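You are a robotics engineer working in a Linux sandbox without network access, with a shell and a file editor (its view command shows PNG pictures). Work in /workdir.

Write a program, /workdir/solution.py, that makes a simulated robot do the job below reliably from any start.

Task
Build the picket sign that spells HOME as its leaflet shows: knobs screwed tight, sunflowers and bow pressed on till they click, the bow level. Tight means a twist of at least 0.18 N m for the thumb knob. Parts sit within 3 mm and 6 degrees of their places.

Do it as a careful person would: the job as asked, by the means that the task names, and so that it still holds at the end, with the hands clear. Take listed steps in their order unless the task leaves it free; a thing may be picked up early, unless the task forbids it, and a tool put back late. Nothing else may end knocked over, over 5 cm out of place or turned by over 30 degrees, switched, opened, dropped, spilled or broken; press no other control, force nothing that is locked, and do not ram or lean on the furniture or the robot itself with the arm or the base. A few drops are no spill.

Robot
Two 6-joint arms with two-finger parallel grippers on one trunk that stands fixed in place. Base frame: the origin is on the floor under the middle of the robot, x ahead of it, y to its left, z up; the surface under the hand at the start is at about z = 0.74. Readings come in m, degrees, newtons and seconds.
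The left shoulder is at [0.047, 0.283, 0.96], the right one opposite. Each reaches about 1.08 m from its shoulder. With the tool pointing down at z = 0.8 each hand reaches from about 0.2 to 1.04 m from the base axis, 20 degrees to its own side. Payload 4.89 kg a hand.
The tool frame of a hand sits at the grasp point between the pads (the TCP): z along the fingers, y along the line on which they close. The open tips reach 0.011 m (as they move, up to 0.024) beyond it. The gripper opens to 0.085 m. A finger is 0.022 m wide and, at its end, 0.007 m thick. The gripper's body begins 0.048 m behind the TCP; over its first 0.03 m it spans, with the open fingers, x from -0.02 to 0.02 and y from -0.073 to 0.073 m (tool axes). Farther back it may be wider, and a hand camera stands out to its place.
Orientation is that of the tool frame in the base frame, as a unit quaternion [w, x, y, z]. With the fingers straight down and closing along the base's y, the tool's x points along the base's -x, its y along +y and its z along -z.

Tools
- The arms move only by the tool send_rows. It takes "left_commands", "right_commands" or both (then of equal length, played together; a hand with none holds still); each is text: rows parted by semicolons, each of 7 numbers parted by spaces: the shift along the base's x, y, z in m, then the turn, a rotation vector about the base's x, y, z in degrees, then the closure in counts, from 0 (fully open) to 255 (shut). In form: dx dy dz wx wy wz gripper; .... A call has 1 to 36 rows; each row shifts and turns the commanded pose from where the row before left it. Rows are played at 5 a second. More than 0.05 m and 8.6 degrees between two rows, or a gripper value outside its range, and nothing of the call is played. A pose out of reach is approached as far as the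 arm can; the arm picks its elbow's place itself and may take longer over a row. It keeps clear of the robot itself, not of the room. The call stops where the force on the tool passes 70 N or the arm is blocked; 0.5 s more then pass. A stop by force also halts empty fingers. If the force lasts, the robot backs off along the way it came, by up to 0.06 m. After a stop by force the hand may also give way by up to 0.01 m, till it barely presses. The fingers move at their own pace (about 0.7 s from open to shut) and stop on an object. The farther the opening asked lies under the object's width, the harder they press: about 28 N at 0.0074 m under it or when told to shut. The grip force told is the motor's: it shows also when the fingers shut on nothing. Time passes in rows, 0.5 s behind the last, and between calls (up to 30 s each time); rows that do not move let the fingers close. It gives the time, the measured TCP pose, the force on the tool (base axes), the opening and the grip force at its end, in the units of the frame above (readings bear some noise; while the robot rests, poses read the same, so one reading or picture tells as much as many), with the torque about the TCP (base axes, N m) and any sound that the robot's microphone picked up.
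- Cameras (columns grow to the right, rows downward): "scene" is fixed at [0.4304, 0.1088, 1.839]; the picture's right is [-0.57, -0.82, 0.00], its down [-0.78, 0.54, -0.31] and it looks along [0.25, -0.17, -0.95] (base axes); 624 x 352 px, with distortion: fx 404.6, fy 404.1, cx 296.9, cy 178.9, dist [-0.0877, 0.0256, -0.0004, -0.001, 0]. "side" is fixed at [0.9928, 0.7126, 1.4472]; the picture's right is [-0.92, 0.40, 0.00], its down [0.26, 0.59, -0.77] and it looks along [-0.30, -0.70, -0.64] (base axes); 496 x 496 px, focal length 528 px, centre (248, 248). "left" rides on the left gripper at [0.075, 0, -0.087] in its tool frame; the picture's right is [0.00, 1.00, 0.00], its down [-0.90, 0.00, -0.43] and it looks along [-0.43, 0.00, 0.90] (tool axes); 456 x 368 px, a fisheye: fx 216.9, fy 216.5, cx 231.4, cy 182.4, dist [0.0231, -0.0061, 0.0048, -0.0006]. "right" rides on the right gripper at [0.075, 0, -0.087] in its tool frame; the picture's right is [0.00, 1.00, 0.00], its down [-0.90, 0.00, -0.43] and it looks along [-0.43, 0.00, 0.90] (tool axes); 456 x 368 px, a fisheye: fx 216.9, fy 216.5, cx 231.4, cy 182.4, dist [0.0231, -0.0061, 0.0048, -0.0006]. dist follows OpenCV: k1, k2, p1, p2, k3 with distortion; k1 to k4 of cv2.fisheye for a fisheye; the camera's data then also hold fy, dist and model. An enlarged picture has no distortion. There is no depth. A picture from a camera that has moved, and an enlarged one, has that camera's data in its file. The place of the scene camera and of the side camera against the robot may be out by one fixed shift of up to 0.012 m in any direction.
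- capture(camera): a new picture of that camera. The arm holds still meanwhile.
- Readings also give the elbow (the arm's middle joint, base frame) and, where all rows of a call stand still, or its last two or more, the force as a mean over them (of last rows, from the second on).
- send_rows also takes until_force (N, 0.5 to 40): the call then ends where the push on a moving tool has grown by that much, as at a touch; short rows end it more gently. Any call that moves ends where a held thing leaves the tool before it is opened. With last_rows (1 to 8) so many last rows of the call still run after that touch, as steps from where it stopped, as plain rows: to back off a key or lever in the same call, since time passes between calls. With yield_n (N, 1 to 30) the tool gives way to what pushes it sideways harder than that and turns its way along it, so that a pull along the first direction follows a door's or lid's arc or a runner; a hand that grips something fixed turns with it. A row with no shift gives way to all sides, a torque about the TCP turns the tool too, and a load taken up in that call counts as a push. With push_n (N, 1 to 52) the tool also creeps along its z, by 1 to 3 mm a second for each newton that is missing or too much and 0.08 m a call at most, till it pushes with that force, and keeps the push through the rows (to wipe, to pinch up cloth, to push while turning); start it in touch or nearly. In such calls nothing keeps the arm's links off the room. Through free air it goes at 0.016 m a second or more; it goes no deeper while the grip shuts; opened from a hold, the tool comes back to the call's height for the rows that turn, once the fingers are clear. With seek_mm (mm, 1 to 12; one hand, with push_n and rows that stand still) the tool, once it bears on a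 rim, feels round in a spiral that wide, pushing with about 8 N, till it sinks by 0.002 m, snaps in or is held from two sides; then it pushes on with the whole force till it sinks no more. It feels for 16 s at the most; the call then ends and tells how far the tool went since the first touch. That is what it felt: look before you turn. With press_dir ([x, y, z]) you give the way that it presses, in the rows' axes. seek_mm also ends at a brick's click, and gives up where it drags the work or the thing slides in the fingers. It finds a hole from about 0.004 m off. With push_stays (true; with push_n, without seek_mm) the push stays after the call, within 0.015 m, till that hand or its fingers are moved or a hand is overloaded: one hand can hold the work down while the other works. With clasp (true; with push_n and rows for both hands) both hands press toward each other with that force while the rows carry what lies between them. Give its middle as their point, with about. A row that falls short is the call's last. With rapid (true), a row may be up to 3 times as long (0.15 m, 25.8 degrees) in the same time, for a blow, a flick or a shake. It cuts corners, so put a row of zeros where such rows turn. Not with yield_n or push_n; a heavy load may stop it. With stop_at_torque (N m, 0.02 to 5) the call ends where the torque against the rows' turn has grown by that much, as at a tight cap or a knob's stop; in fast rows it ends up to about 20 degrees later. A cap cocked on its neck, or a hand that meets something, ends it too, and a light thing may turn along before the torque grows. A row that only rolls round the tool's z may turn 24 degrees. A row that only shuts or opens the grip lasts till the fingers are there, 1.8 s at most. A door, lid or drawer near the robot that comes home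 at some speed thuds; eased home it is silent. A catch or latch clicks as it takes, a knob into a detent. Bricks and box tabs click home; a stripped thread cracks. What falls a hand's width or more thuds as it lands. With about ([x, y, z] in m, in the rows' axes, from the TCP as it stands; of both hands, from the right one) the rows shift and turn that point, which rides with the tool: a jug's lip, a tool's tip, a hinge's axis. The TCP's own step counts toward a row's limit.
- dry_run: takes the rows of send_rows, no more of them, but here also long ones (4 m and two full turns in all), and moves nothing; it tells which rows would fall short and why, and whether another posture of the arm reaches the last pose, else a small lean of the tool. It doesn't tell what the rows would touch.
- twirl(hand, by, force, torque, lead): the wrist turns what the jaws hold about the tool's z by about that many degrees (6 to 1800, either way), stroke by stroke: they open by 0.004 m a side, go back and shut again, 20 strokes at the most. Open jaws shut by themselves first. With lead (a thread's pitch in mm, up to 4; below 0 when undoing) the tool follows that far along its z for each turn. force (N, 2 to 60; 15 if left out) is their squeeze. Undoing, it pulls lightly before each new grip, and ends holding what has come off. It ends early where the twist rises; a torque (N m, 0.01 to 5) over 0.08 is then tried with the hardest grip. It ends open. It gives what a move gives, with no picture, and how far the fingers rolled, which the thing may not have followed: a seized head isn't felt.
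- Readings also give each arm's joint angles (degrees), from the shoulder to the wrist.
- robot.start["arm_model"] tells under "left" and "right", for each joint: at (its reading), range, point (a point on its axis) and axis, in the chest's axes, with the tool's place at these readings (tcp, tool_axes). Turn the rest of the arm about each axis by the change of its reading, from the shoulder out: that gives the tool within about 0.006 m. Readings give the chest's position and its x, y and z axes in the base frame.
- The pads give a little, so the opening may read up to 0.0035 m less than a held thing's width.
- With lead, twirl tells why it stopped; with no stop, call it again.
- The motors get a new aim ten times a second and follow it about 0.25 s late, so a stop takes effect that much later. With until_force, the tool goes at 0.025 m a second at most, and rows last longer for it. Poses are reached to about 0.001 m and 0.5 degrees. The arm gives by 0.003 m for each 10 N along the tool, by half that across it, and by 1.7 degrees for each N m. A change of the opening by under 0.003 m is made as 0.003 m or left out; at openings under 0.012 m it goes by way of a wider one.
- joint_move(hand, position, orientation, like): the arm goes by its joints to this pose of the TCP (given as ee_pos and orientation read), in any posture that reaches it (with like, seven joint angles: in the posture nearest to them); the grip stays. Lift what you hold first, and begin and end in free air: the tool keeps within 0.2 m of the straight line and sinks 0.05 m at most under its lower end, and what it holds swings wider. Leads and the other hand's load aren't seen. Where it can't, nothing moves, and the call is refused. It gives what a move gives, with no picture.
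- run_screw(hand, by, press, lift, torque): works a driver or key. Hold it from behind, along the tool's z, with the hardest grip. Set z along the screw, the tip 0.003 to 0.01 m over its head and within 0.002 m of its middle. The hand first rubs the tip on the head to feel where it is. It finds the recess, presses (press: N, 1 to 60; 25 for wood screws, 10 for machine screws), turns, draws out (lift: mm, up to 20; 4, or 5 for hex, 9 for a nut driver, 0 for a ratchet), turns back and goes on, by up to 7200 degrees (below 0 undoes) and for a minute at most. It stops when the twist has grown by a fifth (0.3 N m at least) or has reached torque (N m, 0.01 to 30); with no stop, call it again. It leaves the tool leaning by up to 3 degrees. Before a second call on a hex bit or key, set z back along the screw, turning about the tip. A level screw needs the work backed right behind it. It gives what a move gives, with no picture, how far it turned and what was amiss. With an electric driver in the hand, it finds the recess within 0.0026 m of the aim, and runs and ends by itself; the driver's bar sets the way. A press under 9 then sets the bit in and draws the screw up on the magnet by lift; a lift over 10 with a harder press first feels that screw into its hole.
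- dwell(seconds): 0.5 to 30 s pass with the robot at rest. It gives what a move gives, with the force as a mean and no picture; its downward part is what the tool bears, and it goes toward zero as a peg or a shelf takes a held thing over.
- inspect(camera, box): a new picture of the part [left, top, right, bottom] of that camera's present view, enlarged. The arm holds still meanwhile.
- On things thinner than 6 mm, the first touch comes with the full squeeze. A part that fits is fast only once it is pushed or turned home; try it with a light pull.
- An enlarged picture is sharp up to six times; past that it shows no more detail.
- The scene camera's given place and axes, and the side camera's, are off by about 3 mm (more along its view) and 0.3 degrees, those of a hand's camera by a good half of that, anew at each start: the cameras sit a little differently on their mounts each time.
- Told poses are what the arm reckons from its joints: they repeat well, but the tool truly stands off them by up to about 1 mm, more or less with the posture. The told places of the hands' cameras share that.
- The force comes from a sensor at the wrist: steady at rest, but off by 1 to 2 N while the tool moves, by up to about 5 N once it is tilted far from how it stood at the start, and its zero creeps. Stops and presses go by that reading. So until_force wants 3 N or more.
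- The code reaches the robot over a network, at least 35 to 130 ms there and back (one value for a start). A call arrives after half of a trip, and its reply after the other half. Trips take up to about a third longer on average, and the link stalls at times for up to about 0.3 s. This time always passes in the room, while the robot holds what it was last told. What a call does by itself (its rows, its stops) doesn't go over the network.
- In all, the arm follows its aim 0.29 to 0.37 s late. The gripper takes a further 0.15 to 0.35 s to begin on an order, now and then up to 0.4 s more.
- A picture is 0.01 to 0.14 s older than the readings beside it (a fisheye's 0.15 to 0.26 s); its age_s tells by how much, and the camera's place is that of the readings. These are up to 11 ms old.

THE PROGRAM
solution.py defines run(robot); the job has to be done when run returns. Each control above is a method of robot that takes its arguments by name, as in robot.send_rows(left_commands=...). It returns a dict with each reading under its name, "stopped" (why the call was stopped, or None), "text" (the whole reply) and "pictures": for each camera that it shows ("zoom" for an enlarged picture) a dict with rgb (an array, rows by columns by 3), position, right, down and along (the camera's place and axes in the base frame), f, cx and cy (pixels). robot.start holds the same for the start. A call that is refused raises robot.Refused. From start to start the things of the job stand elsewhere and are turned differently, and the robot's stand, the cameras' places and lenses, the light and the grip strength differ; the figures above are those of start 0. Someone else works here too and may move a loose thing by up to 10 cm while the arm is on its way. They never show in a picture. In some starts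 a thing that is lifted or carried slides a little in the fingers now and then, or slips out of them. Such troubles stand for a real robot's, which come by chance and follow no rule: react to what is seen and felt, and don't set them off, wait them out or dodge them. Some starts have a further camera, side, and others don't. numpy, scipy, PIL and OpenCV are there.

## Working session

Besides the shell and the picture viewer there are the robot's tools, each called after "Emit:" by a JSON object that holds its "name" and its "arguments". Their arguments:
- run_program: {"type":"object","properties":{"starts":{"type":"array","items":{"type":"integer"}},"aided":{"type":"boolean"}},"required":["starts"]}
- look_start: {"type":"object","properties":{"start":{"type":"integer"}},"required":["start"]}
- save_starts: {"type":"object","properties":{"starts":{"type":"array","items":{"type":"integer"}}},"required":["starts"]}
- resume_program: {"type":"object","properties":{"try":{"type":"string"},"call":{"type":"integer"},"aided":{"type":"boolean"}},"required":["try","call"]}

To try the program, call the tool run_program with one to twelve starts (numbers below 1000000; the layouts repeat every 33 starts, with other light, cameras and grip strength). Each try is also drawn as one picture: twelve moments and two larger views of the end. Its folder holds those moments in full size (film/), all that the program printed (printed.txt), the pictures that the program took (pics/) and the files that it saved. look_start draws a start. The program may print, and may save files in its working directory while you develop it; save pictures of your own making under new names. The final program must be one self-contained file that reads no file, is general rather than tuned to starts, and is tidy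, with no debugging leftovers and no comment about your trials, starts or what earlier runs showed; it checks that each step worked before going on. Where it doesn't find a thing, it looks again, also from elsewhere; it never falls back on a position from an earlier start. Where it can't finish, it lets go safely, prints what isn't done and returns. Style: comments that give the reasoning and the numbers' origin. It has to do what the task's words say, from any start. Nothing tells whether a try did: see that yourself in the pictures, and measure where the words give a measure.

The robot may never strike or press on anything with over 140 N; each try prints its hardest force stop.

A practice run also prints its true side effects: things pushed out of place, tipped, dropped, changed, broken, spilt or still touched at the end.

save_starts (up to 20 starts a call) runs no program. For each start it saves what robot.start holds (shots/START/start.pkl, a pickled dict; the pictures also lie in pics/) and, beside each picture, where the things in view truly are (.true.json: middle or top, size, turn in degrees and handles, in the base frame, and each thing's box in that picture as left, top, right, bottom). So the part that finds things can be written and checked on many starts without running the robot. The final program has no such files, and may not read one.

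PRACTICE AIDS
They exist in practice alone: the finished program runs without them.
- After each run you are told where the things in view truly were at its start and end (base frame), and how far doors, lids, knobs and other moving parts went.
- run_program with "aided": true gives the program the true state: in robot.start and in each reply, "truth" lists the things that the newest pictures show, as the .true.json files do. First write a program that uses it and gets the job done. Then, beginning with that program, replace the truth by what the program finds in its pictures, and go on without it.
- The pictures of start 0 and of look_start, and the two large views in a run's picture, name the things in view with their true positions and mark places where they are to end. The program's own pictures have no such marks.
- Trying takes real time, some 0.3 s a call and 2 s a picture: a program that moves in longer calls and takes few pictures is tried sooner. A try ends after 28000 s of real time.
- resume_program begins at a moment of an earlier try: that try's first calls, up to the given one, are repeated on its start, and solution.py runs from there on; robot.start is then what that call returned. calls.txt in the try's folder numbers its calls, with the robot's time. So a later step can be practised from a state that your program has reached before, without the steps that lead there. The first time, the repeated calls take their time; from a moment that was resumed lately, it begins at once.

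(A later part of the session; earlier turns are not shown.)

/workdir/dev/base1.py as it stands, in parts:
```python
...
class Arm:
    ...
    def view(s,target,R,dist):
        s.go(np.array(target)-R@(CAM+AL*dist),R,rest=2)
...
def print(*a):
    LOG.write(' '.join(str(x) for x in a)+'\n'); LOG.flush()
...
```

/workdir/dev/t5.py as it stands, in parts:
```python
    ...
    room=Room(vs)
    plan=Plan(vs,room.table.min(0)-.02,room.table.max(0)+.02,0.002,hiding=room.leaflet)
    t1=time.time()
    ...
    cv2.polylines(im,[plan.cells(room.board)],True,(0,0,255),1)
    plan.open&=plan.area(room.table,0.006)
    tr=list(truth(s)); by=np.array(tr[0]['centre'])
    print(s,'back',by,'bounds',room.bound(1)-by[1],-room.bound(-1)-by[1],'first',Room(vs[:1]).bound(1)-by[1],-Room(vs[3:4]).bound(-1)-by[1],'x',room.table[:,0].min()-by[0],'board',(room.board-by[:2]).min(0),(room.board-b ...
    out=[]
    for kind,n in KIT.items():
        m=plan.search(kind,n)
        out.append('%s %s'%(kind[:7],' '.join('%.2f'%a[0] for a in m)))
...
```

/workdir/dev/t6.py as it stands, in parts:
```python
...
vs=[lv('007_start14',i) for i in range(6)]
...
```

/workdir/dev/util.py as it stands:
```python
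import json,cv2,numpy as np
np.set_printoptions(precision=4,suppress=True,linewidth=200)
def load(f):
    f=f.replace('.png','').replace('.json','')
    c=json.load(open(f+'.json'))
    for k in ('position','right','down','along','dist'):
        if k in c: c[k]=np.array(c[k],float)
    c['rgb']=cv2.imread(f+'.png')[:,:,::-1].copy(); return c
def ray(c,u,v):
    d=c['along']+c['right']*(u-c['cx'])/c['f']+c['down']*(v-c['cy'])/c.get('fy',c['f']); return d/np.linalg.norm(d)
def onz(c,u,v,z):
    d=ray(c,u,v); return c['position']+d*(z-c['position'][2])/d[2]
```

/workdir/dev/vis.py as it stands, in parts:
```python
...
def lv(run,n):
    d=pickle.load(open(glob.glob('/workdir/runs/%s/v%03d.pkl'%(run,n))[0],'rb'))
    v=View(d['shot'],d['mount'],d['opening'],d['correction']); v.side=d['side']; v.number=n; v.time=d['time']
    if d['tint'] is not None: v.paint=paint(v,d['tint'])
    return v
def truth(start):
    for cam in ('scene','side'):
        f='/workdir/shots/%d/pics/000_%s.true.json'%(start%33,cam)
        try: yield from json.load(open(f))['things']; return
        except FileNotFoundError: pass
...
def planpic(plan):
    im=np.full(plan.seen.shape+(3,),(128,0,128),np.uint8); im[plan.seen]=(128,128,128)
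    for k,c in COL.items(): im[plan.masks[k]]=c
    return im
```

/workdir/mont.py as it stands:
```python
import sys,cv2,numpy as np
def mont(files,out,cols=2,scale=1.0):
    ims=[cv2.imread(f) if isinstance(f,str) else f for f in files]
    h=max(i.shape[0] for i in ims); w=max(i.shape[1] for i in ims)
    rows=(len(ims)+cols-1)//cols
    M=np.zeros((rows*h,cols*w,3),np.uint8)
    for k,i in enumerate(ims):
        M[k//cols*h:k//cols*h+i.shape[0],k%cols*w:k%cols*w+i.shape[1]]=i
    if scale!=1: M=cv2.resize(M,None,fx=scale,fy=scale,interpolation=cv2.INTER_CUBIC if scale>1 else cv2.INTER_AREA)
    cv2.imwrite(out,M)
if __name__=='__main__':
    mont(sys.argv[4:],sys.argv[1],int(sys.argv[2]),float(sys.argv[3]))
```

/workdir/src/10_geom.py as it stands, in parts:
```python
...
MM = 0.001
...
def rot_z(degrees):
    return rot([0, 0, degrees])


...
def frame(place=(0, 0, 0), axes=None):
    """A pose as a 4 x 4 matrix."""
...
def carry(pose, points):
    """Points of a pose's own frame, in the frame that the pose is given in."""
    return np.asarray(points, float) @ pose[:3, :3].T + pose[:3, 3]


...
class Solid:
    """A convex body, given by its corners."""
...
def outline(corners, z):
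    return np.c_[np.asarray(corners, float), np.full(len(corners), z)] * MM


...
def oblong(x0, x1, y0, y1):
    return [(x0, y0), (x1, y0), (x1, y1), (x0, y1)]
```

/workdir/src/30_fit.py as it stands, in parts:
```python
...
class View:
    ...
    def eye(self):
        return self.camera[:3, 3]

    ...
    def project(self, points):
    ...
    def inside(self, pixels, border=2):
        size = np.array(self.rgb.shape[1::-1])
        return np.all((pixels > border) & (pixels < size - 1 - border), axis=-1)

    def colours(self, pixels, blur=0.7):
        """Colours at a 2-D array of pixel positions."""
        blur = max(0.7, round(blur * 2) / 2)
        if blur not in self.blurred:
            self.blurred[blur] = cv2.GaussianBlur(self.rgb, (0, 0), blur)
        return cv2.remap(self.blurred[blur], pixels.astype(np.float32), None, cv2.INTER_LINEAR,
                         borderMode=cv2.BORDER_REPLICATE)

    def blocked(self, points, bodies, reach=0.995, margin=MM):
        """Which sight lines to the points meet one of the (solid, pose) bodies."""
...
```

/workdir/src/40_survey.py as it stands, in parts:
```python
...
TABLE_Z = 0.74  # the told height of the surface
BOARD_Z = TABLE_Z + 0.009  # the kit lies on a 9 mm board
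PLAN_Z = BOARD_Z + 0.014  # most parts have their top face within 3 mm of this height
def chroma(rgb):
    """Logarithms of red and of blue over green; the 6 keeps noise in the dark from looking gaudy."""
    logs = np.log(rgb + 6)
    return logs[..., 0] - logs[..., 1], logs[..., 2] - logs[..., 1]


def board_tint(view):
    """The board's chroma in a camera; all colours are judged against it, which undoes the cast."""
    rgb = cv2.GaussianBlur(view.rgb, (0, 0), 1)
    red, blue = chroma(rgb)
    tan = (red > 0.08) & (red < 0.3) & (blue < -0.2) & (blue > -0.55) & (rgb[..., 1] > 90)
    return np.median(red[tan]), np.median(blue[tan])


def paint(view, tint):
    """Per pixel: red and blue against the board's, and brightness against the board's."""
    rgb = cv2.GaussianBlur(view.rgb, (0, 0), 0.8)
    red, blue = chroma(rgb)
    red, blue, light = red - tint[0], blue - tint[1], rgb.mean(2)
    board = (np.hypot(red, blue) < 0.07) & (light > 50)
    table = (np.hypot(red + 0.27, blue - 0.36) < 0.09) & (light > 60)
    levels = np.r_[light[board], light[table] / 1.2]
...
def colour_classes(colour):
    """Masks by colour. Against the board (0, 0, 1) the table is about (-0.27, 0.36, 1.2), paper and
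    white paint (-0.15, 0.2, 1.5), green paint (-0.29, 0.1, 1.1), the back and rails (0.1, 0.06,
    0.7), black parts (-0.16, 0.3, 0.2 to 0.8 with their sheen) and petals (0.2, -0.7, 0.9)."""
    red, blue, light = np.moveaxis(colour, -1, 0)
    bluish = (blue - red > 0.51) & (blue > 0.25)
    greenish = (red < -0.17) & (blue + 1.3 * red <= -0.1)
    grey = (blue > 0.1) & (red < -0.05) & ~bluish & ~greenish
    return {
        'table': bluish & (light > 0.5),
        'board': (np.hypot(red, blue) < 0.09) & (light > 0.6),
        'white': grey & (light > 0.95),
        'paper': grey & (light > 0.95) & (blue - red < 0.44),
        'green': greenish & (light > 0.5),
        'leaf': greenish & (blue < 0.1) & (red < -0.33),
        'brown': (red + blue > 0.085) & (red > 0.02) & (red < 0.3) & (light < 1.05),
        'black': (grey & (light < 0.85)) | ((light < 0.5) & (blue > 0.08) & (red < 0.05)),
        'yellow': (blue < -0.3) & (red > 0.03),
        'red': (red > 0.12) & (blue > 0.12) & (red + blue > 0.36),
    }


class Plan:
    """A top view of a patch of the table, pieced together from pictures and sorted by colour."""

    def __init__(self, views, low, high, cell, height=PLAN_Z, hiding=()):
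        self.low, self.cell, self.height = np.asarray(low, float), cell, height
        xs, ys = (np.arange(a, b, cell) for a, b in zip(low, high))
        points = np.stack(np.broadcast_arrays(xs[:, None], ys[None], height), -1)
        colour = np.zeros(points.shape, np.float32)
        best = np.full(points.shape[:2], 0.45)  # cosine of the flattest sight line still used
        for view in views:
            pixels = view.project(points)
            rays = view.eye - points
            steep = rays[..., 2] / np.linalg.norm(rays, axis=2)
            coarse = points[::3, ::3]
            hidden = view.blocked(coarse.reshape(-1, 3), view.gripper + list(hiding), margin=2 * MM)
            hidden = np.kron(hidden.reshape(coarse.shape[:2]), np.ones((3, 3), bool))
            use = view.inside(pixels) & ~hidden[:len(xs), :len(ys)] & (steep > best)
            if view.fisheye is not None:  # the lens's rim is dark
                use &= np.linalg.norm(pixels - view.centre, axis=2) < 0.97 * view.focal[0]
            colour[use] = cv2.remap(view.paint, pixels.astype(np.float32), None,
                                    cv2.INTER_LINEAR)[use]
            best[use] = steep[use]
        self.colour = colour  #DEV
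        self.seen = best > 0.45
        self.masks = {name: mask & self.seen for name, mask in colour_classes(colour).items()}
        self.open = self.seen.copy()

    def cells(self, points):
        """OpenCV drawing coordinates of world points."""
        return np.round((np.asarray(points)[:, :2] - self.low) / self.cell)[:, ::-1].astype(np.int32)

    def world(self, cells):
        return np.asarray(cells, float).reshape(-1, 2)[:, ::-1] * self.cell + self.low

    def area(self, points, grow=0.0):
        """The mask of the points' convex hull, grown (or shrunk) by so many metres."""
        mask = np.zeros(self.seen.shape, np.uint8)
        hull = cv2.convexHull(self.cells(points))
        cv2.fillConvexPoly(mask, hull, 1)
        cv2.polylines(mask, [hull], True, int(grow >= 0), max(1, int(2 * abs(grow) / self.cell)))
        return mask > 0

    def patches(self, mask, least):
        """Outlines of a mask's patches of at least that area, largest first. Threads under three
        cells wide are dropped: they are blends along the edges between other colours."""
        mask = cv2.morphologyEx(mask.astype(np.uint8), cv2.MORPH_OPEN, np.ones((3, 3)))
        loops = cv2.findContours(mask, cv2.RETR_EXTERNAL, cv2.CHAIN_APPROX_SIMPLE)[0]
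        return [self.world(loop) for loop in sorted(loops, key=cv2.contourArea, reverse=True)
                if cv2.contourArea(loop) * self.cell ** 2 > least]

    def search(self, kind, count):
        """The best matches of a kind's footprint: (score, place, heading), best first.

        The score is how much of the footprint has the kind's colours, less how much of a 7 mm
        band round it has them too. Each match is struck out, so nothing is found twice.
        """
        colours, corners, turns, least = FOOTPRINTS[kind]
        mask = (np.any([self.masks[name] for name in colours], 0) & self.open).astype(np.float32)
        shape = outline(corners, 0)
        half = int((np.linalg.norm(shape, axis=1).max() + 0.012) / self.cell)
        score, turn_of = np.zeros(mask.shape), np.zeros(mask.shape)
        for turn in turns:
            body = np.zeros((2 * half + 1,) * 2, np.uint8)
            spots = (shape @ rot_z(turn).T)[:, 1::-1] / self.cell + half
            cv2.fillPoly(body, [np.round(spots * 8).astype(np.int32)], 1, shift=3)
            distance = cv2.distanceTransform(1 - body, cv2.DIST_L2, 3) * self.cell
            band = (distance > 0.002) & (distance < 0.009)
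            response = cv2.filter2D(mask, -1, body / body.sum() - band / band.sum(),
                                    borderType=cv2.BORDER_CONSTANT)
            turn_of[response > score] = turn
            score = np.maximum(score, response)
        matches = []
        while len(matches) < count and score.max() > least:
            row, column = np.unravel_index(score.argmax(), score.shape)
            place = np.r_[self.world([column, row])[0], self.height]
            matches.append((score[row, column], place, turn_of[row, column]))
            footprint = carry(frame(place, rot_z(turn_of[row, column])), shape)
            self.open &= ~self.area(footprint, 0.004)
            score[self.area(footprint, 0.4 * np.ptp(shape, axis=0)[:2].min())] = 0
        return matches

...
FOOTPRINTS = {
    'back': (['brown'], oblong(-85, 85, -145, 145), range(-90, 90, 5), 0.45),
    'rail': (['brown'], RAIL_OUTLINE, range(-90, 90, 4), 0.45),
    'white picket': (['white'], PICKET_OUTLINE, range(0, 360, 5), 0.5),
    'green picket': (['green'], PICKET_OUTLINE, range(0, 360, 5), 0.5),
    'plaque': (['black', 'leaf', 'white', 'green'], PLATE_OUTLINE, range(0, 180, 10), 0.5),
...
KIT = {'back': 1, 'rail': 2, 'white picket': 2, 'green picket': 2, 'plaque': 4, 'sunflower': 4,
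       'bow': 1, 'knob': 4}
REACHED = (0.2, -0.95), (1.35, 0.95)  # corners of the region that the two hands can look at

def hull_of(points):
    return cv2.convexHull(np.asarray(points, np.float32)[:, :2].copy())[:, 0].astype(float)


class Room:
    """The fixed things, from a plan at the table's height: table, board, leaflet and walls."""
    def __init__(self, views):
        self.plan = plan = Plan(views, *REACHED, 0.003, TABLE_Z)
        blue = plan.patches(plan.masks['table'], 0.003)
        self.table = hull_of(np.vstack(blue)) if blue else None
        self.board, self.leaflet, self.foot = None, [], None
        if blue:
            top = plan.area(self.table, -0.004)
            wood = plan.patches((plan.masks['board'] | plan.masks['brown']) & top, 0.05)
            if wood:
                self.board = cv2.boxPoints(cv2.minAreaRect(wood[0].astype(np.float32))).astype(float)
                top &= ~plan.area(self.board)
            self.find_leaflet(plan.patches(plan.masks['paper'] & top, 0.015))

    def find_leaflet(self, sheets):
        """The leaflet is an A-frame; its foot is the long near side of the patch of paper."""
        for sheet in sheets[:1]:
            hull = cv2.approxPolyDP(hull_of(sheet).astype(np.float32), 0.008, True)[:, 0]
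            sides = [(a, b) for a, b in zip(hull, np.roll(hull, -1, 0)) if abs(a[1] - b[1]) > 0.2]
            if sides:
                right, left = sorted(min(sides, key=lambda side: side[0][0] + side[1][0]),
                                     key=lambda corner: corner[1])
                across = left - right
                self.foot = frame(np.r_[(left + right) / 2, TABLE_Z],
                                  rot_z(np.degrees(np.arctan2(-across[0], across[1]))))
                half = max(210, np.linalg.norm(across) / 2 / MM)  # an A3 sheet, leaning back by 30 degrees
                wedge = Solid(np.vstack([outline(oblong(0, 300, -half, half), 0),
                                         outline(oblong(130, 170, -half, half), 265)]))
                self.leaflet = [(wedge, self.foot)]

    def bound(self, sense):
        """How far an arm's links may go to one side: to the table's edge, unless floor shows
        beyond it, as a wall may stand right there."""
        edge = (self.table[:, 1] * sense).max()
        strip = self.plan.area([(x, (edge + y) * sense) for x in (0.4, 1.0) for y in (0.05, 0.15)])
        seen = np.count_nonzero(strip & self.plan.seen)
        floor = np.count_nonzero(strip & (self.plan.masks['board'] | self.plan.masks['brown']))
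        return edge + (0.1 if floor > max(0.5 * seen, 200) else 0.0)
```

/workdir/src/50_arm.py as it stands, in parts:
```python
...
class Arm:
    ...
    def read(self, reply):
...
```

View /workdir/m.png

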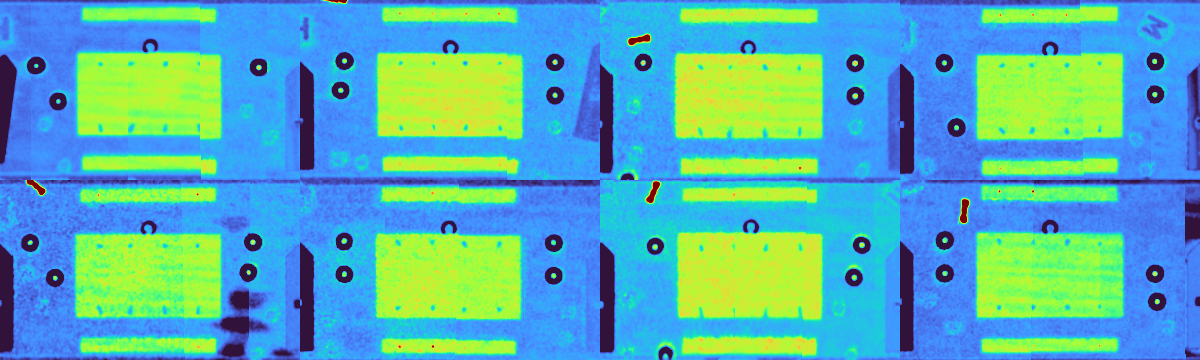

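```bash
cd /workdir && python3 - <<'EOF'
import re
t=open('src/40_survey.py').read()
t=t.replace('''    """The board's chroma in a camera; all colours are judged against it, which undoes the cast."""
    rgb = cv2.GaussianBlur(view.rgb, (0, 0), 1)
    red, blue = chroma(rgb)
    tan = (red > 0.08) & (red < 0.3) & (blue < -0.2) & (blue > -0.55) & (rgb[..., 1] > 90)
''','''    """The board's chroma in a camera; all colours are judged against it, which undoes the cast.

    It is the tan that lies right below the camera: farther out the floor has nearly the same.
    """
    steps = np.linspace(-0.15, 0.15, 60)
    below = np.stack(np.broadcast_arrays(view.eye[0] + steps[:, None], view.eye[1] + 2 * steps,
                                         BOARD_Z), -1)
    pixels = view.project(below)
    rgb = view.colours(pixels, 1)[view.inside(pixels)]
    red, blue = chroma(rgb)
    tan = (red > 0.05) & (red < 0.35) & (blue < -0.15) & (blue > -0.55) & (rgb[:, 1] > 70)
    lean = red + 0.57 * blue  # higher on the darker wood of the back and the rails
    tan &= lean < np.percentile(lean[tan], 20) + 0.05
''')
t=t.replace("(red + blue > 0.085) & (red > 0.02) & (red < 0.3) & (light < 1.05)","(red + 0.57 * blue > 0.06) & (red > 0.025) & (blue < 0.2) & (light < 1.25)")
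t=t.replace("blue - red > 0.51","blue - red > 0.535").replace("blue - red < 0.44","blue - red < 0.48").replace("(blue + 1.3 * red <= -0.1)","(blue + 1.3 * red <= -0.08)")
t=t.replace('''        mask = (np.any([self.masks[name] for name in colours], 0) & self.open).astype(np.float32)
''','''        mask = (np.any([self.masks[name] for name in colours], 0) & self.open).astype(np.float32)
''')
t=t.replace("def search(self, kind, count):","def search(self, kind, count, within=True):").replace("        matches = []\n","        matches, score = [], score * within\n")
a=t.index("        self.board, self.leaflet, self.foot = None"); b=t.index("    def bound(")
t=t[:a]+'''        self.board, self.leaflet, self.foot = None, [], None
        if blue:
            top = plan.area(self.table, -0.004)
            wood = plan.patches((plan.masks['board'] | plan.masks['brown']) & top, 0.05)
            if wood:
                self.board = cv2.boxPoints(cv2.minAreaRect(wood[0].astype(np.float32))).astype(float)
                top[:plan.cells(self.board)[:, 1].max()] = False
                self.find_leaflet(plan.patches(plan.masks['paper'] & top, 0.0004))

    def find_leaflet(self, sheets):
        """The leaflet is an A-frame behind the board; its foot is the near side of the paper."""
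        if not sheets:
            return
        hull = cv2.approxPolyDP(hull_of(np.vstack(sheets)).astype(np.float32), 0.008, True)[:, 0]
        sides = [(a, b) for a, b in zip(hull, np.roll(hull, -1, 0)) if abs(a[1] - b[1]) > 0.2]
        if sides:
            right, left = sorted(min(sides, key=lambda side: side[0][0] + side[1][0]),
                                 key=lambda corner: corner[1])
            across = left - right
            self.foot = frame(np.r_[(left + right) / 2, TABLE_Z],
                              rot_z(np.degrees(np.arctan2(-across[0], across[1]))))
            half = max(210, np.linalg.norm(across) / 2 / MM)  # A3, leaning back by 30 degrees
            wedge = Solid(np.vstack([outline(oblong(0, 300, -half, half), 0),
                                     outline(oblong(130, 170, -half, half), 265)]))
            self.leaflet = [(wedge, self.foot)]
            self.width = np.linalg.norm(across)  #DEV

'''+t[b:]
open('src/40_survey.py','w').write(t)
t=open('dev/t5.py').read()
t=t.replace("plan.open&=plan.area(room.table,0.006)","within=plan.area(room.table,-0.008)").replace("plan.search(kind,n)","plan.search(kind,n,within)").replace("room.leaflet[0][0].corners[:,1].max()","room.width")
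t=t.replace("'bounds',room.bound(1)-by[1],-room.bound(-1)-by[1],'first',Room(vs[:1]).bound(1)-by[1],-Room(vs[3:4]).bound(-1)-by[1],'x',room.table[:,0].min()-by[0],","")
open('dev/t5.py','w').write(t)
EOF
python3 dev/t5.py; sed -i 's/^cv2.imwrite.*//; /^vs=.*start14/,$d' dev/t6.py; python3 dev/t6.py
```

```text
1 back [0.647 0.021 0.769] board [-0.186 -0.425] [0.174 0.427] leaflet [ 0.2265 -0.0095] -3.239701032638549 0.47776353
    back 0.94 | rail 0.83 0.82 | white p 0.94 0.82 | green p 0.90 0.89 | plaque 0.90 0.82 0.77 0.73 | sunflow 0.92 0.89 0.89 0.58 | bow 0.55 | knob 0.83 0.79 0.76 0.71 t 0.6 2.6
4 back [0.7   0.035 0.769] board [-0.1866 -0.4273] [0.1791 0.4298] leaflet [ 0.232  -0.0535] -9.170422554016113 0.6776614
    back 0.96 | rail 0.86 0.84 | white p 0.91 0.87 | green p 0.96 0.92 | plaque 0.88 0.77 0.72 0.56 | sunflow 0.90 0.90 0.89 0.88 | bow 0.80 | knob 0.90 0.79 0.69 0.67 t 0.6 2.6
5 back [ 0.6   -0.015  0.769] board [-0.19  -0.428] [0.173 0.43 ] leaflet [ 0.224 -0.05 ] -4.0856146812438965 0.6737121
    back 0.96 | rail 0.85 0.81 | white p 0.94 0.92 | green p 0.96 0.93 | plaque 0.80 0.72 0.62 0.53 | sunflow 0.93 0.86 0.84 0.83 | bow 0.39 | knob 0.83 0.81 0.81 0.75 t 0.6 2.6
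6 back [ 0.7   -0.015  0.769] board [-0.1941 -0.4317] [0.181  0.4308] leaflet [ 0.226  -0.1085] -8.65872383117676 0.59781355
    back 0.97 | rail 0.91 0.90 | white p 0.97 0.73 | green p 0.97 0.91 | plaque 0.94 0.86 0.77 0.74 | sunflow 0.92 0.92 0.87 0.87 | bow 0.65 | knob 0.88 0.84 0.83 0.58 t 0.6 2.6
7 back [ 0.65  -0.015  0.769] board [-0.186 -0.425] [0.177 0.43 ] leaflet [ 0.2475 -0.0035] -5.954106330871583 0.49165234
    back 0.96 | rail 0.89 0.83 | white p 0.97 0.94 | green p 0.97 0.94 | plaque 0.89 0.81 0.78 0.71 | sunflow 0.92 0.90 0.83 0.64 | bow 0.58 | knob 0.81 0.79 0.78 0.57 t 0.6 2.7
11 back [ 0.75  -0.065  0.769] board [-0.187 -0.426] [0.176 0.429] leaflet [ 0.2375 -0.051 ] -7.765163898468019 0.59949726
    back 0.97 | rail 0.91 0.89 | white p 0.96 0.89 | green p 0.95 0.88 | plaque 0.90 0.89 0.81 0.76 | sunflow 0.91 0.90 0.89 0.87 | bow 0.73 | knob 0.89 0.88 0.86 0.85 t 0.6 2.8
14 back [0.55  0.035 0.769] board [-0.191 -0.424] [0.172 0.428] leaflet [ 0.2605 -0.0505] -2.9249730110168457 0.41153616
    back 0.95 | rail 0.84 0.81 | white p 0.88 0.88 | green p 0.95 0.93 | plaque 0.84 0.80 0.80 0.68 | sunflow 0.92 0.88 0.88 0.79 | bow 0.50 | knob 0.96 0.83 0.80 0.74 t 0.6 2.7
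18 back [ 0.75  -0.115  0.769] board [-0.184 -0.43 ] [0.179 0.428] leaflet [0.2465 0.035 ] 14.194738388061522 0.5260618
    back 0.97 | rail 0.87 0.86 | white p 0.94 0.89 | green p 0.98 0.93 | plaque 0.86 0.85 0.82 0.72 | sunflow 0.90 0.89 0.83 0.75 | bow 0.50 | knob 0.82 0.81 0.80 0.76 t 0.6 2.7
[ 0.2238 -0.3606] [ 0.1854 -0.3181] 1 [[0.05, 0.08, 0.12], [0.03, 0.08, 0.13], [0.62, 0.74, 0.88]] [[-0.03, -0.0, 0.02], [-0.04, 0.0, 0.06], [0.78, 1.1, 1.29]]
[ 0.214  -0.3084] [ 0.2126 -0.3332] 4 [[0.05, 0.09, 0.12], [0.03, 0.08, 0.13], [0.64, 0.78, 0.91]] [[-0.02, 0.0, 0.02], [-0.04, -0.0, 0.05], [0.86, 1.12, 1.29]]
[ 0.2285 -0.306 ] [ 0.2018 -0.3006] 5 [[0.05, 0.08, 0.11], [0.02, 0.07, 0.12], [0.66, 0.77, 0.87]] [[-0.03, -0.01, 0.02], [-0.04, 0.0, 0.05], [0.77, 1.1, 1.27]]
[ 0.197  -0.3237] [ 0.2142 -0.3346] 6 [[0.05, 0.08, 0.11], [0.02, 0.08, 0.14], [0.64, 0.77, 0.92]] [[-0.03, -0.0, 0.02], [-0.03, 0.01, 0.06], [0.79, 1.1, 1.32]]
[ 0.176  -0.3154] [ 0.1901 -0.3013] 7 [[0.04, 0.07, 0.1], [0.04, 0.09, 0.14], [0.65, 0.86, 1.0]] [[-0.08, -0.01, 0.02], [-0.03, 0.01, 0.06], [0.81, 1.16, 1.37]]
[ 0.2083 -0.3344] [ 0.1673 -0.3049] 11 [[0.04, 0.08, 0.11], [0.04, 0.09, 0.14], [0.58, 0.73, 0.9]] [[-0.03, -0.0, 0.03], [-0.04, 0.0, 0.06], [0.7, 1.04, 1.29]]
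[ 0.1796 -0.2487] [ 0.1478 -0.2205] 14 [[0.04, 0.07, 0.1], [0.04, 0.09, 0.14], [0.63, 0.8, 0.93]] [[-0.02, -0.0, 0.04], [-0.05, -0.0, 0.05], [0.76, 1.12, 1.41]]
[ 0.2233 -0.3435] [ 0.1774 -0.3133] 18 [[0.04, 0.07, 0.1], [0.04, 0.09, 0.14], [0.7, 0.81, 0.91]] [[-0.04, -0.01, 0.02], [-0.03, 0.01, 0.06], [0.83, 1.1, 1.27]]
[1.     0.6434 0.0127] [0.0794 0.1041 0.1288] [0.0023 0.022  0.0386]
```

View /workdir/m.png

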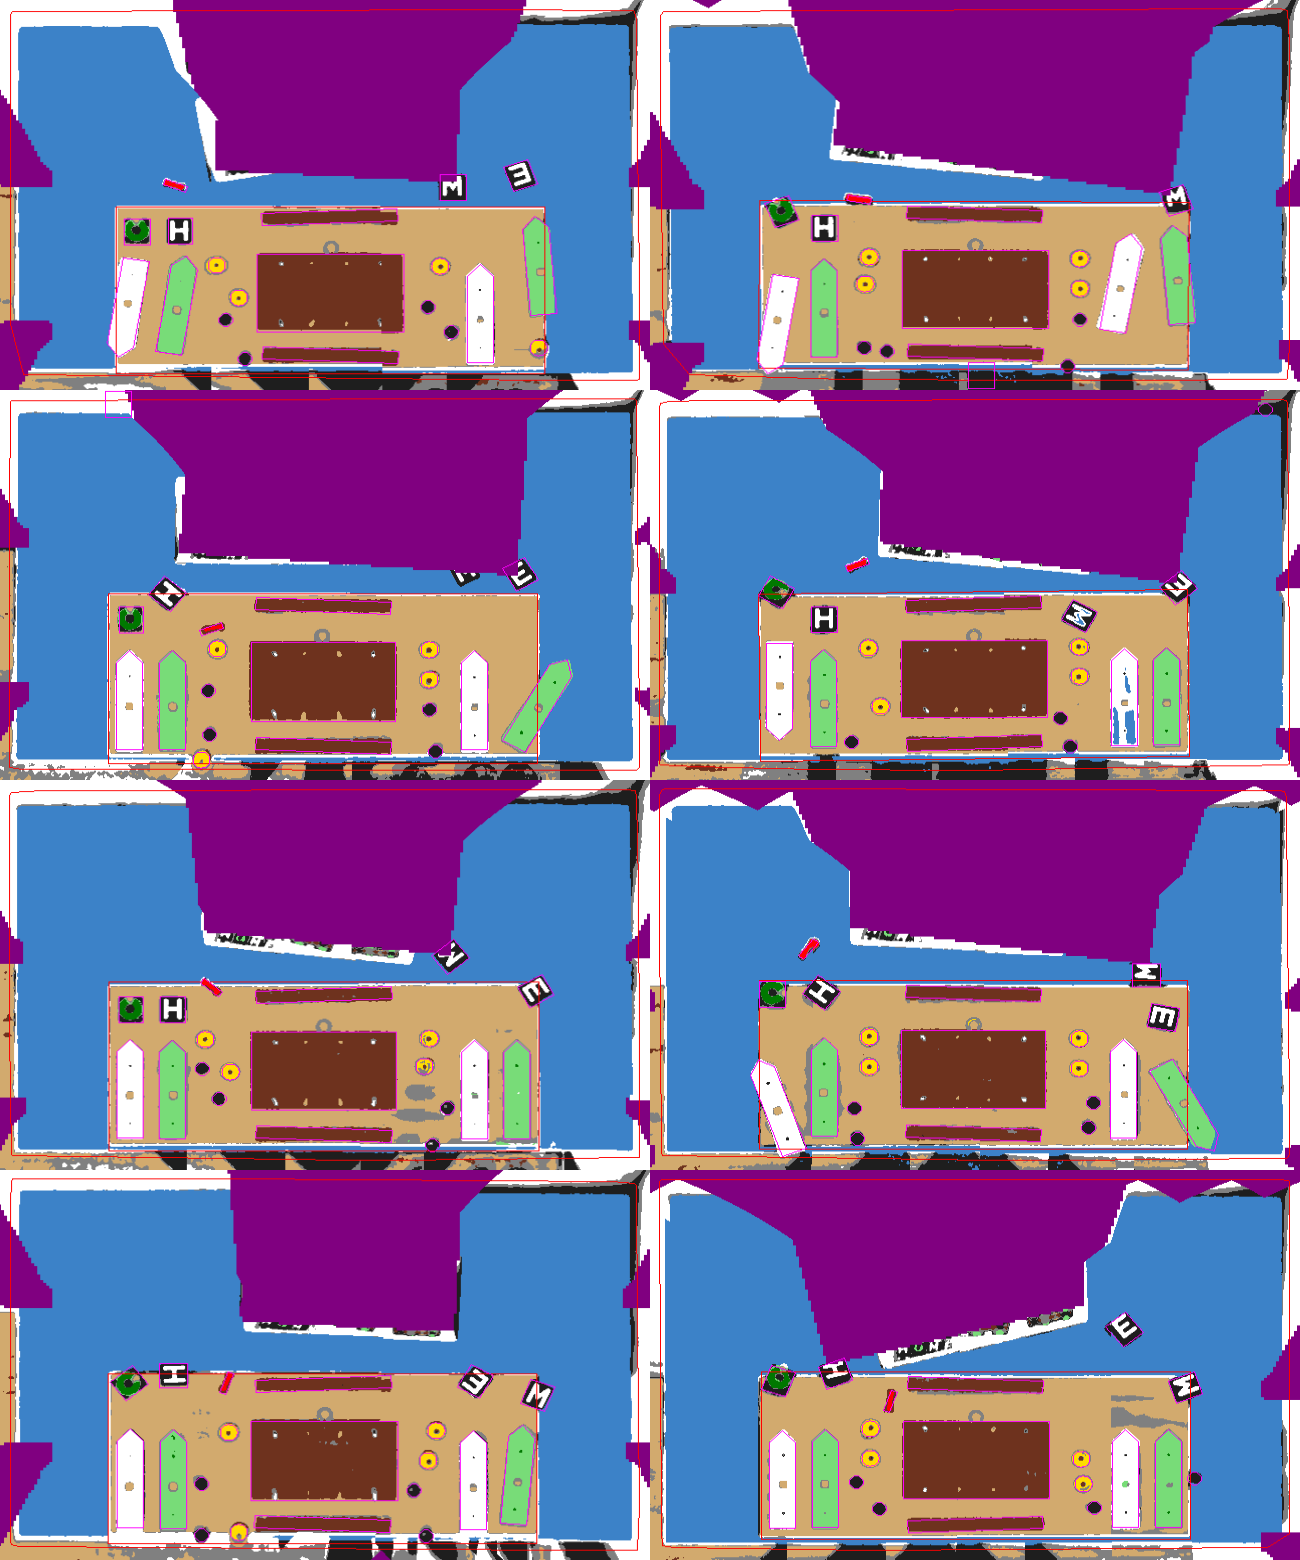

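```bash
cd /workdir && python3 - <<'EOF'
t=open('src/40_survey.py').read()
t=t.replace("height=PLAN_Z, hiding=()):","height=PLAN_Z, room=None):")
t=t.replace('''    """A top view of a patch of the table, pieced together from pictures and sorted by colour."""
''','''    """A top view of a patch of the table, pieced together from pictures and sorted by colour.

    With a room, sight lines that meet the leaflet or pass the table's edge are left out.
    """
''')
t=t.replace('''            hidden = view.blocked(coarse.reshape(-1, 3), view.gripper + list(hiding), margin=2 * MM)
''','''            hiding = view.gripper + (room.leaflet if room else [])
            hidden = view.blocked(coarse.reshape(-1, 3), hiding, margin=2 * MM)
''')
t=t.replace('''            if view.fisheye is not None:  # the lens''','''            if room:
                use &= within(room.table, points - rays * (height - TABLE_Z) / rays[..., 2:], 0.003)
            if view.fisheye is not None:  # the lens''')
t=t.replace("def search(self, kind, count, within=True):","def search(self, kind, count):").replace("        matches, score = [], score * within\n","        matches = []\n")
a=t.index("    def patches("); b=t.index("    def search(")
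t=t[:a]+'''    def patches(self, mask, least, clean, close=0.0):
        """Outlines of a mask's patches of at least that area, largest first. Threads thinner than
        clean are dropped first (blends along edges make them); then gaps are closed."""
        mask = mask.astype(np.uint8)
        for operation, size in ((cv2.MORPH_OPEN, clean), (cv2.MORPH_CLOSE, close)):
            mask = cv2.morphologyEx(mask, operation, np.ones((int(size / self.cell) | 1,) * 2))
        loops = cv2.findContours(mask, cv2.RETR_EXTERNAL, cv2.CHAIN_APPROX_SIMPLE)[0]
        return [self.world(loop) for loop in sorted(loops, key=cv2.contourArea, reverse=True)
                if cv2.contourArea(loop) * self.cell ** 2 > least]

'''+t[b:]
a=t.index("def hull_of("); b=t.index("    def bound(")
t=t[:a]+'''def rectangle_round(points):
    return cv2.boxPoints(cv2.minAreaRect(np.asarray(points, np.float32))).astype(float)


def within(polygon, points, margin=0.0):
    """Which points lie inside a convex polygon by at least the margin, seen from above."""
    sides = ConvexHull(polygon).equations
    return (np.asarray(points)[..., :2] @ sides[:, :2].T + sides[:, 2]).max(-1) < -margin


class Room:
    """The fixed things, from a plan at the table's height: table, board, leaflet and walls."""

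    def __init__(self, views):
        self.plan = plan = Plan(views, *REACHED, 0.003, TABLE_Z)
        self.table, self.board, self.leaflet = None, None, []
        blue = plan.patches(plan.masks['table'], 0.003, 0.03)
        if not blue:
            return
        self.table = rectangle_round(np.vstack(blue))
        top = plan.area(self.table, -0.004)
        for wood in plan.patches((plan.masks['board'] | plan.masks['brown']) & top, 0.05, 0.015)[:1]:
            self.board = rectangle_round(wood)
            top[:plan.cells(self.board)[:, 1].max()] = False
            for sheet in plan.patches(plan.masks['paper'] & top, 0.015, 0.009, 0.015)[:1]:
                self.leaflet = self.wedge_over(sheet)

    @staticmethod
    def wedge_over(sheet):
        """The leaflet is an A-frame behind the board; its foot is the near side of the paper."""
        hull = cv2.approxPolyDP(cv2.convexHull(sheet.astype(np.float32)), 0.008, True)[:, 0]
        sides = [(a, b) for a, b in zip(hull, np.roll(hull, -1, 0)) if abs(a[1] - b[1]) > 0.2]
        if not sides:
            return []
        right, left = sorted(min(sides, key=lambda side: side[0][0] + side[1][0]),
                             key=lambda corner: corner[1])
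        across = left - right
        foot = frame(np.r_[(left + right) / 2, TABLE_Z],
                     rot_z(np.degrees(np.arctan2(-across[0], across[1]))))
        # It is an A3 sheet leaning back by 30 degrees; what wasn't seen of it may be on either side.
        half = 210 + abs(np.linalg.norm(across) / MM - 420) / 2
        return [(Solid(np.vstack([outline(oblong(0, 300, -half, half), 0),
                                  outline(oblong(130, 170, -half, half), 265)])), foot)]

'''+t[b:]
open('src/40_survey.py','w').write(t)
t=open('dev/t5.py').read()
t=t.replace("    within=plan.area(room.table,-0.008)\n","").replace("plan.search(kind,n,within)","plan.search(kind,n)").replace("room.width","room.leaflet[0][0].corners[:,1].max(),'table',(room.table-by[:2]).min(0),(room.table-by[:2]).max(0)").replace("room.foot","room.leaflet[0][1]").replace("hiding=room.leaflet","room=room").replace("plan.search(kind,n)","plan.search(kind,n+1)")
open('dev/t5.py','w').write(t)
EOF
python3 dev/t5.py
```

```text
1 back [0.647 0.021 0.769] board [-0.186 -0.425] [0.174 0.427] leaflet [0.276 0.025] 10.007975578308107 0.212847900390625 table [-0.201 -0.614] [0.597 0.637]
    back 0.94 | rail 0.83 0.82 | white p 0.94 0.82 | green p 0.90 0.89 | plaque 0.93 0.90 0.82 0.73 | sunflow 0.92 0.89 0.89 0.58 | bow 0.55 | knob 0.83 0.79 0.76 0.71 0.50 t 0.8 2.7
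4 back [0.7   0.035 0.769] board [-0.1866 -0.4273] [0.1791 0.4297] leaflet [0.2635 0.074 ] -6.203450202941895 0.21178076171875002 table [-0.206 -0.628] [0.589 0.626]
    back 0.96 | rail 0.85 0.83 | white p 0.90 0.87 | green p 0.96 0.92 | plaque 0.86 0.80 0.78 0.76 | sunflow 0.92 0.91 0.89 0.88 | bow 0.78 0.26 | knob 0.88 0.78 0.77 0.67 0.44 t 0.7 2.8
5 back [ 0.6   -0.015  0.769] board [-0.187 -0.428] [0.173 0.43 ] leaflet [0.2495 0.076 ] 0.40925145149230957 0.21000535583496094 table [-0.205 -0.632] [0.59  0.628]
    back 0.96 | rail 0.85 0.81 | white p 0.94 0.92 | green p 0.96 0.93 | plaque 0.88 0.83 0.80 0.72 | sunflow 0.93 0.86 0.84 0.46 | bow 0.39 | knob 0.83 0.82 0.81 0.75 t 0.7 2.8
6 back [ 0.7   -0.015  0.769] board [-0.1943 -0.432 ] [0.1811 0.4311] leaflet [ 0.2515 -0.02  ] -5.381551265716553 0.21208355712890625 table [-0.203 -0.632] [0.598 0.628]
    back 0.97 | rail 0.91 0.90 | white p 0.97 0.73 | green p 0.97 0.91 | plaque 0.94 0.86 0.82 0.77 | sunflow 0.92 0.92 0.87 0.87 | bow 0.65 | knob 0.88 0.84 0.83 0.50 t 0.8 2.7
7 back [ 0.65  -0.015  0.769] board [-0.186 -0.425] [0.174 0.43 ] leaflet [0.252  0.0325] -5.751401424407958 0.21044512939453125 table [-0.201 -0.626] [0.591 0.628]
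    back 0.96 | rail 0.89 0.83 | white p 0.97 0.94 | green p 0.97 0.94 | plaque 0.89 0.87 0.81 0.78 | sunflow 0.92 0.90 0.83 0.64 | bow 0.58 | knob 0.81 0.79 0.78 0.62 t 0.7 2.6
11 back [ 0.75  -0.065  0.769] board [-0.187 -0.426] [0.176 0.429] leaflet [0.2645 0.0375] -3.704620599746704 0.21106341552734376 table [-0.2085 -0.6325] [0.5908 0.6325]
    back 0.97 | rail 0.90 0.89 | white p 0.94 0.89 | green p 0.95 0.88 | plaque 0.89 0.88 0.87 0.76 0.51 | sunflow 0.90 0.89 0.89 0.89 | bow 0.75 0.30 | knob 0.89 0.88 0.88 0.85 0.44 t 0.7 2.8
14 back [0.55  0.035 0.769] board [-0.191 -0.424] [0.172 0.428] leaflet [ 0.262  -0.0055] -3.209487676620484 0.25924786376953124 table [-0.2069 -0.6314] [0.5926 0.6289]
    back 0.96 | rail 0.84 0.82 | white p 0.88 0.87 | green p 0.95 0.95 | plaque 0.84 0.80 0.80 0.67 | sunflow 0.91 0.88 0.87 0.67 | bow 0.53 | knob 0.85 0.80 0.57 0.52 t 0.7 2.7
18 back [ 0.75  -0.115  0.769] board [-0.184 -0.43 ] [0.179 0.428] leaflet [ 0.2585 -0.025 ] 15.068489074707031 0.21805633544921876 table [-0.202 -0.628] [0.599 0.632]
    back 0.97 | rail 0.87 0.86 | white p 0.94 0.89 | green p 0.98 0.93 | plaque 0.86 0.86 0.85 0.72 0.58 | sunflow 0.90 0.89 0.83 0.75 | bow 0.50 | knob 0.82 0.81 0.80 0.76 0.46 t 0.7 2.7
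```

```bash
cd /workdir && cat > dev/t6.py <<'EOF'
exec(open('/workdir/dev/vis.py').read())
ims=[]
for s in (14,1,18,11):
    vs=[lv('007_start%d'%s,i) for i in range(6)]
    for side in ('left','right'):
        own=[v for v in vs if v.side==side]; t=board_tint(own[0])
        for v in own: v.paint=paint(v,t)
    room=Room(vs); b=np.array(list(truth(s))[0]['centre'])
    if s==14:
        p=room.plan; im=planpic(p); im[p.masks['paper']]=(200,200,255)
        c=p.cells([b[:2]+(0.1,-.45),b[:2]+(.6,.3)]); ims.append(cv2.resize(im[c[0,1]:c[1,1],c[0,0]:c[1,0]][::-1,::-1],(750,450),interpolation=0)); continue
    plan=Plan(vs,b[:2]+(-.22,-.5),b[:2]+(.38,.5),0.002,room=room); im=planpic(plan)
    for kind,n in KIT.items():
        for i,(sc,p,h) in enumerate(plan.search(kind,n+1)):
            cv2.polylines(im,[plan.cells(carry(frame(p,rot_z(h)),outline(FOOTPRINTS[kind][1],0)))],True,(255,0,255) if i<n else (0,0,255),1)
    ims.append(cv2.resize(im[::-1,::-1],(750,450),interpolation=0))
cv2.imwrite('m.png',np.vstack([np.hstack(ims[i:i+2]) for i in range(0,4,2)]))
EOF
python3 dev/t6.py
```

```text
(no output)
```

View /workdir/m.png

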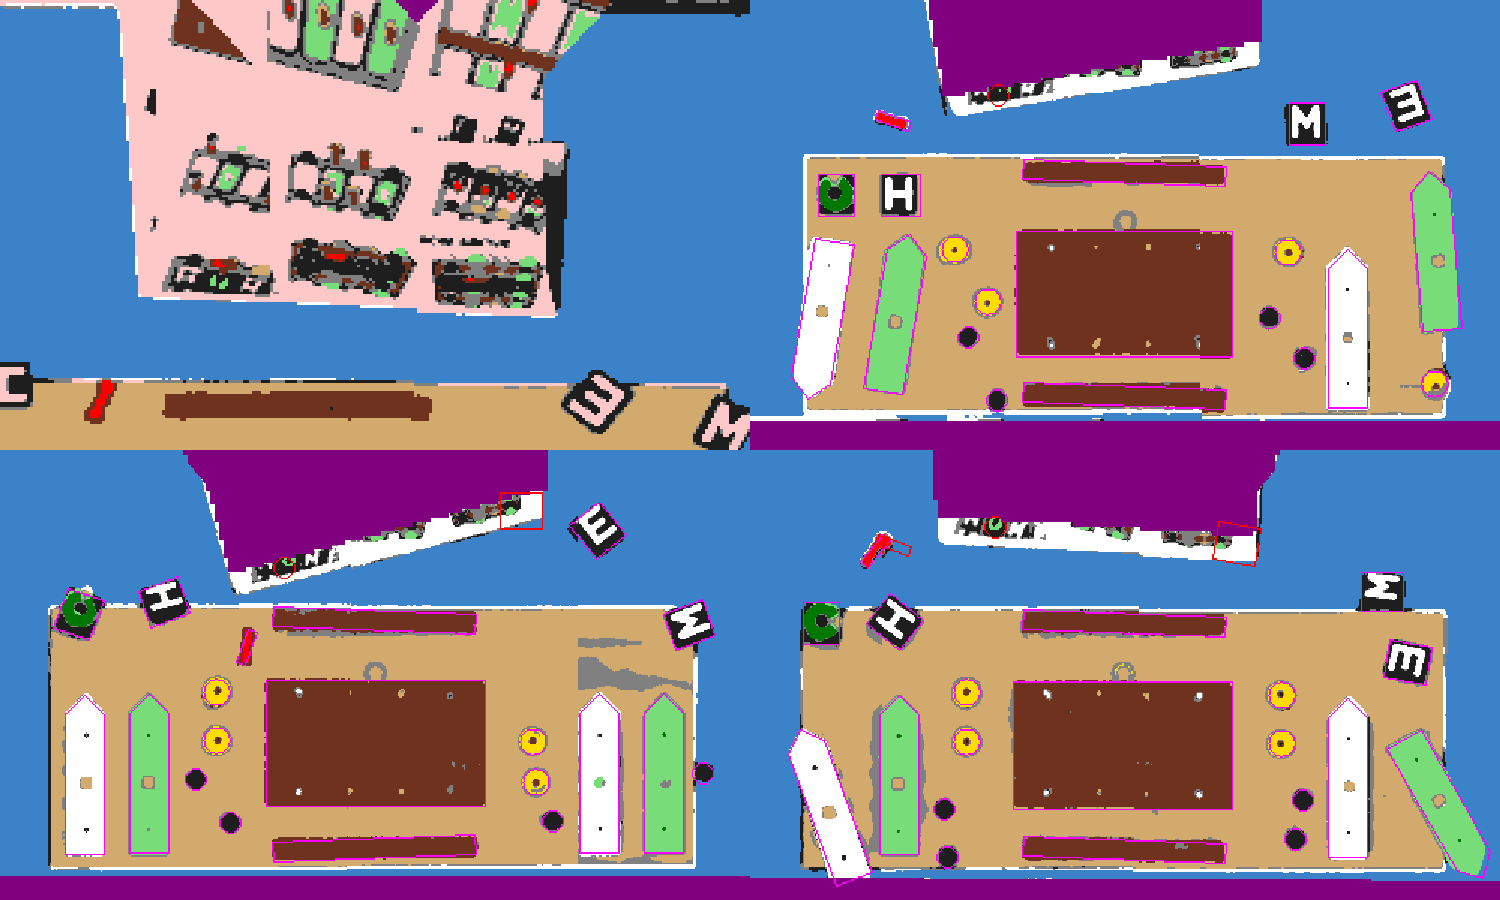

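```bash
cd /workdir && python3 - <<'EOF'
t=open('src/40_survey.py').read()
a=t.index("            coarse = points[::3, ::3]"); b=t.index("            if view.fisheye is not None:  # the lens")
t=t[:a]+'''            ground = points - rays * (height - TABLE_Z) / rays[..., 2:]
            coarse = ground[::3, ::3]
            hiding = view.gripper + (room.leaflet if room else [])
            hidden = view.blocked(coarse.reshape(-1, 3), hiding, 1, 3 * MM)
            hidden = np.kron(hidden.reshape(coarse.shape[:2]), np.ones((3, 3), bool))
            use = view.inside(pixels) & ~hidden[:len(xs), :len(ys)] & (steep > best)
            if room:
                use &= within(room.table, ground, 0.003)
'''+t[b:]
t=t.replace("top[:plan.cells(self.board)[:, 1].max()] = False","top[:plan.cells(self.board + 0.006)[:, 1].max()] = False")
t=t.replace("plan.patches(plan.masks['paper'] & top, 0.015, 0.009, 0.015)","plan.patches(plan.masks['paper'] & top, 0.015, 0)")
t=t.replace('''    def patches(self, mask, least, clean, close=0.0):
        """Outlines of a mask's patches of at least that area, largest first. Threads thinner than
        clean are dropped first (blends along edges make them); then gaps are closed."""
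        mask = mask.astype(np.uint8)
        for operation, size in ((cv2.MORPH_OPEN, clean), (cv2.MORPH_CLOSE, close)):
            mask = cv2.morphologyEx(mask, operation, np.ones((int(size / self.cell) | 1,) * 2))
''','''    def patches(self, mask, least, thinnest):
        """Outlines of a mask's patches of at least that area, largest first, less thin threads."""
        brush = np.ones((int(thinnest / self.cell) | 1,) * 2)
        mask = cv2.morphologyEx(mask.astype(np.uint8), cv2.MORPH_OPEN, brush)
''')
open('src/40_survey.py','w').write(t)
EOF
python3 dev/t5.py | cut -c1-230; python3 - <<'EOF'
import json
for s in range(20):
    T=json.load(open('/workdir/shots/%d/pics/000_scene.true.json'%s))['things']
    b=T[0]['centre']
    print(s,b[:2],' '.join('%s(%.0f,%.0f|%d,t%d)'%(t['name'].replace('letter ','').replace(' plaque','').replace('thumb ','')[:5],(t['centre'][0]-b[0])*1e3,(t['centre'][1]-b[1])*1e3,t['yaw']+90,t['tilt']) for t in T[1:] if t['tilt']>3))
EOF
```

```text
1 back [0.647 0.021 0.769] board [-0.186 -0.425] [0.174 0.427] leaflet [0.276 0.025] 10.007975578308107 0.212847900390625 table [-0.201 -0.614] [0.597 0.637]
    back 0.94 | rail 0.83 0.82 | white p 0.94 0.82 | green p 0.90 0.89 | plaque 0.93 0.90 0.82 0.73 | sunflow 0.92 0.89 0.89 0.58 | bow 0.55 | knob 0.83 0.79 0.76 0.71 t 0.7 2.5
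4 back [0.7   0.035 0.769] board [-0.1866 -0.4273] [0.1791 0.4297] leaflet [0.2635 0.074 ] -6.203450202941895 0.21178076171875002 table [-0.206 -0.628] [0.589 0.626]
    back 0.96 | rail 0.85 0.83 | white p 0.90 0.87 | green p 0.96 0.92 | plaque 0.86 0.80 0.78 0.76 | sunflow 0.92 0.91 0.89 0.88 | bow 0.78 0.26 | knob 0.88 0.78 0.77 0.67 t 0.7 2.7
5 back [ 0.6   -0.015  0.769] board [-0.187 -0.428] [0.173 0.43 ] leaflet [0.2495 0.076 ] 0.40925145149230957 0.21000535583496094 table [-0.205 -0.632] [0.59  0.628]
    back 0.96 | rail 0.85 0.81 | white p 0.94 0.92 | green p 0.96 0.93 | plaque 0.88 0.83 0.80 0.72 | sunflow 0.93 0.86 0.84 0.46 | bow 0.39 | knob 0.83 0.82 0.81 0.75 t 0.7 2.6
6 back [ 0.7   -0.015  0.769] board [-0.1943 -0.432 ] [0.1811 0.4311] leaflet [ 0.2515 -0.02  ] -5.381551265716553 0.21208355712890625 table [-0.203 -0.632] [0.598 0.628]
    back 0.97 | rail 0.91 0.90 | white p 0.97 0.73 | green p 0.97 0.91 | plaque 0.94 0.86 0.82 0.77 | sunflow 0.92 0.92 0.87 0.87 | bow 0.65 | knob 0.88 0.84 0.83 t 0.7 2.7
7 back [ 0.65  -0.015  0.769] board [-0.186 -0.425] [0.174 0.43 ] leaflet [0.252  0.0325] -5.751401424407958 0.21044512939453125 table [-0.201 -0.626] [0.591 0.628]
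    back 0.96 | rail 0.89 0.83 | white p 0.97 0.94 | green p 0.97 0.94 | plaque 0.89 0.87 0.81 0.78 | sunflow 0.92 0.90 0.83 0.64 | bow 0.58 | knob 0.81 0.79 0.78 0.62 t 0.7 2.6
11 back [ 0.75  -0.065  0.769] board [-0.187 -0.426] [0.176 0.429] leaflet [0.2645 0.0375] -3.704620599746704 0.21106341552734376 table [-0.2085 -0.6325] [0.5908 0.6325]
    back 0.97 | rail 0.90 0.89 | white p 0.94 0.89 | green p 0.95 0.88 | plaque 0.89 0.88 0.87 0.76 | sunflow 0.90 0.89 0.89 0.89 | bow 0.75 0.30 | knob 0.89 0.88 0.88 0.85 t 0.7 2.7
14 back [0.55  0.035 0.769] board [-0.191 -0.424] [0.172 0.428] leaflet [ 0.2605 -0.052 ] -2.9038143157958984 0.21273387145996095 table [-0.2069 -0.6314] [0.5926 0.6289]
    back 0.96 | rail 0.84 0.82 | white p 0.88 0.87 | green p 0.95 0.95 | plaque 0.84 0.80 0.80 0.67 | sunflow 0.91 0.88 0.87 0.67 | bow 0.53 | knob 0.85 0.80 0.57 0.52 t 0.7 2.7
18 back [ 0.75  -0.115  0.769] board [-0.184 -0.43 ] [0.179 0.428] leaflet [ 0.257  -0.0205] 15.145703315734865 0.21332090759277345 table [-0.202 -0.628] [0.599 0.632]
    back 0.97 | rail 0.87 0.86 | white p 0.94 0.89 | green p 0.98 0.93 | plaque 0.86 0.86 0.85 0.72 | sunflow 0.90 0.89 0.83 0.75 | bow 0.50 | knob 0.82 0.81 0.80 0.76 t 0.7 2.7
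0 [0.7, -0.015] h(177,294|124,t14) e(201,-367|-21,t9)
1 [0.647, 0.021] green(45,-419|4,t19)
2 [0.75, -0.065] green(-50,-434|161,t8) m(183,-206|267,t16)
3 [0.7, -0.015] green(69,-428|31,t7)
4 [0.7, 0.035] white(3,-295|-13,t4) m(186,-402|9,t13)
5 [0.6, -0.015] green(-60,-435|-34,t7)
6 [0.7, -0.015] wreat(180,395|232,t14) e(188,-409|134,t10) knob(-193,293|266,t51)
7 [0.65, -0.015] 
8 [0.8, -0.065] green(-24,-426|38,t7) m(196,-417|25,t9) knob(-194,243|224,t48)
9 [0.65, -0.065] h(182,294|246,t13) e(182,-284|33,t12)
10 [0.7, -0.015] 
11 [0.75, -0.065] green(-96,-425|208,t10) m(200,-345|83,t10)
12 [0.65, -0.015] e(181,-300|171,t14)
13 [0.65, -0.015] wreat(180,385|-6,t17) knob(-194,343|-6,t51)
14 [0.55, 0.035] 
15 [0.75, -0.015] 
16 [0.7, 0.035] green(-42,-423|158,t10)
17 [0.7, -0.015] 
18 [0.75, -0.115] h(177,280|-71,t16)
19 [0.7, -0.065] 
```

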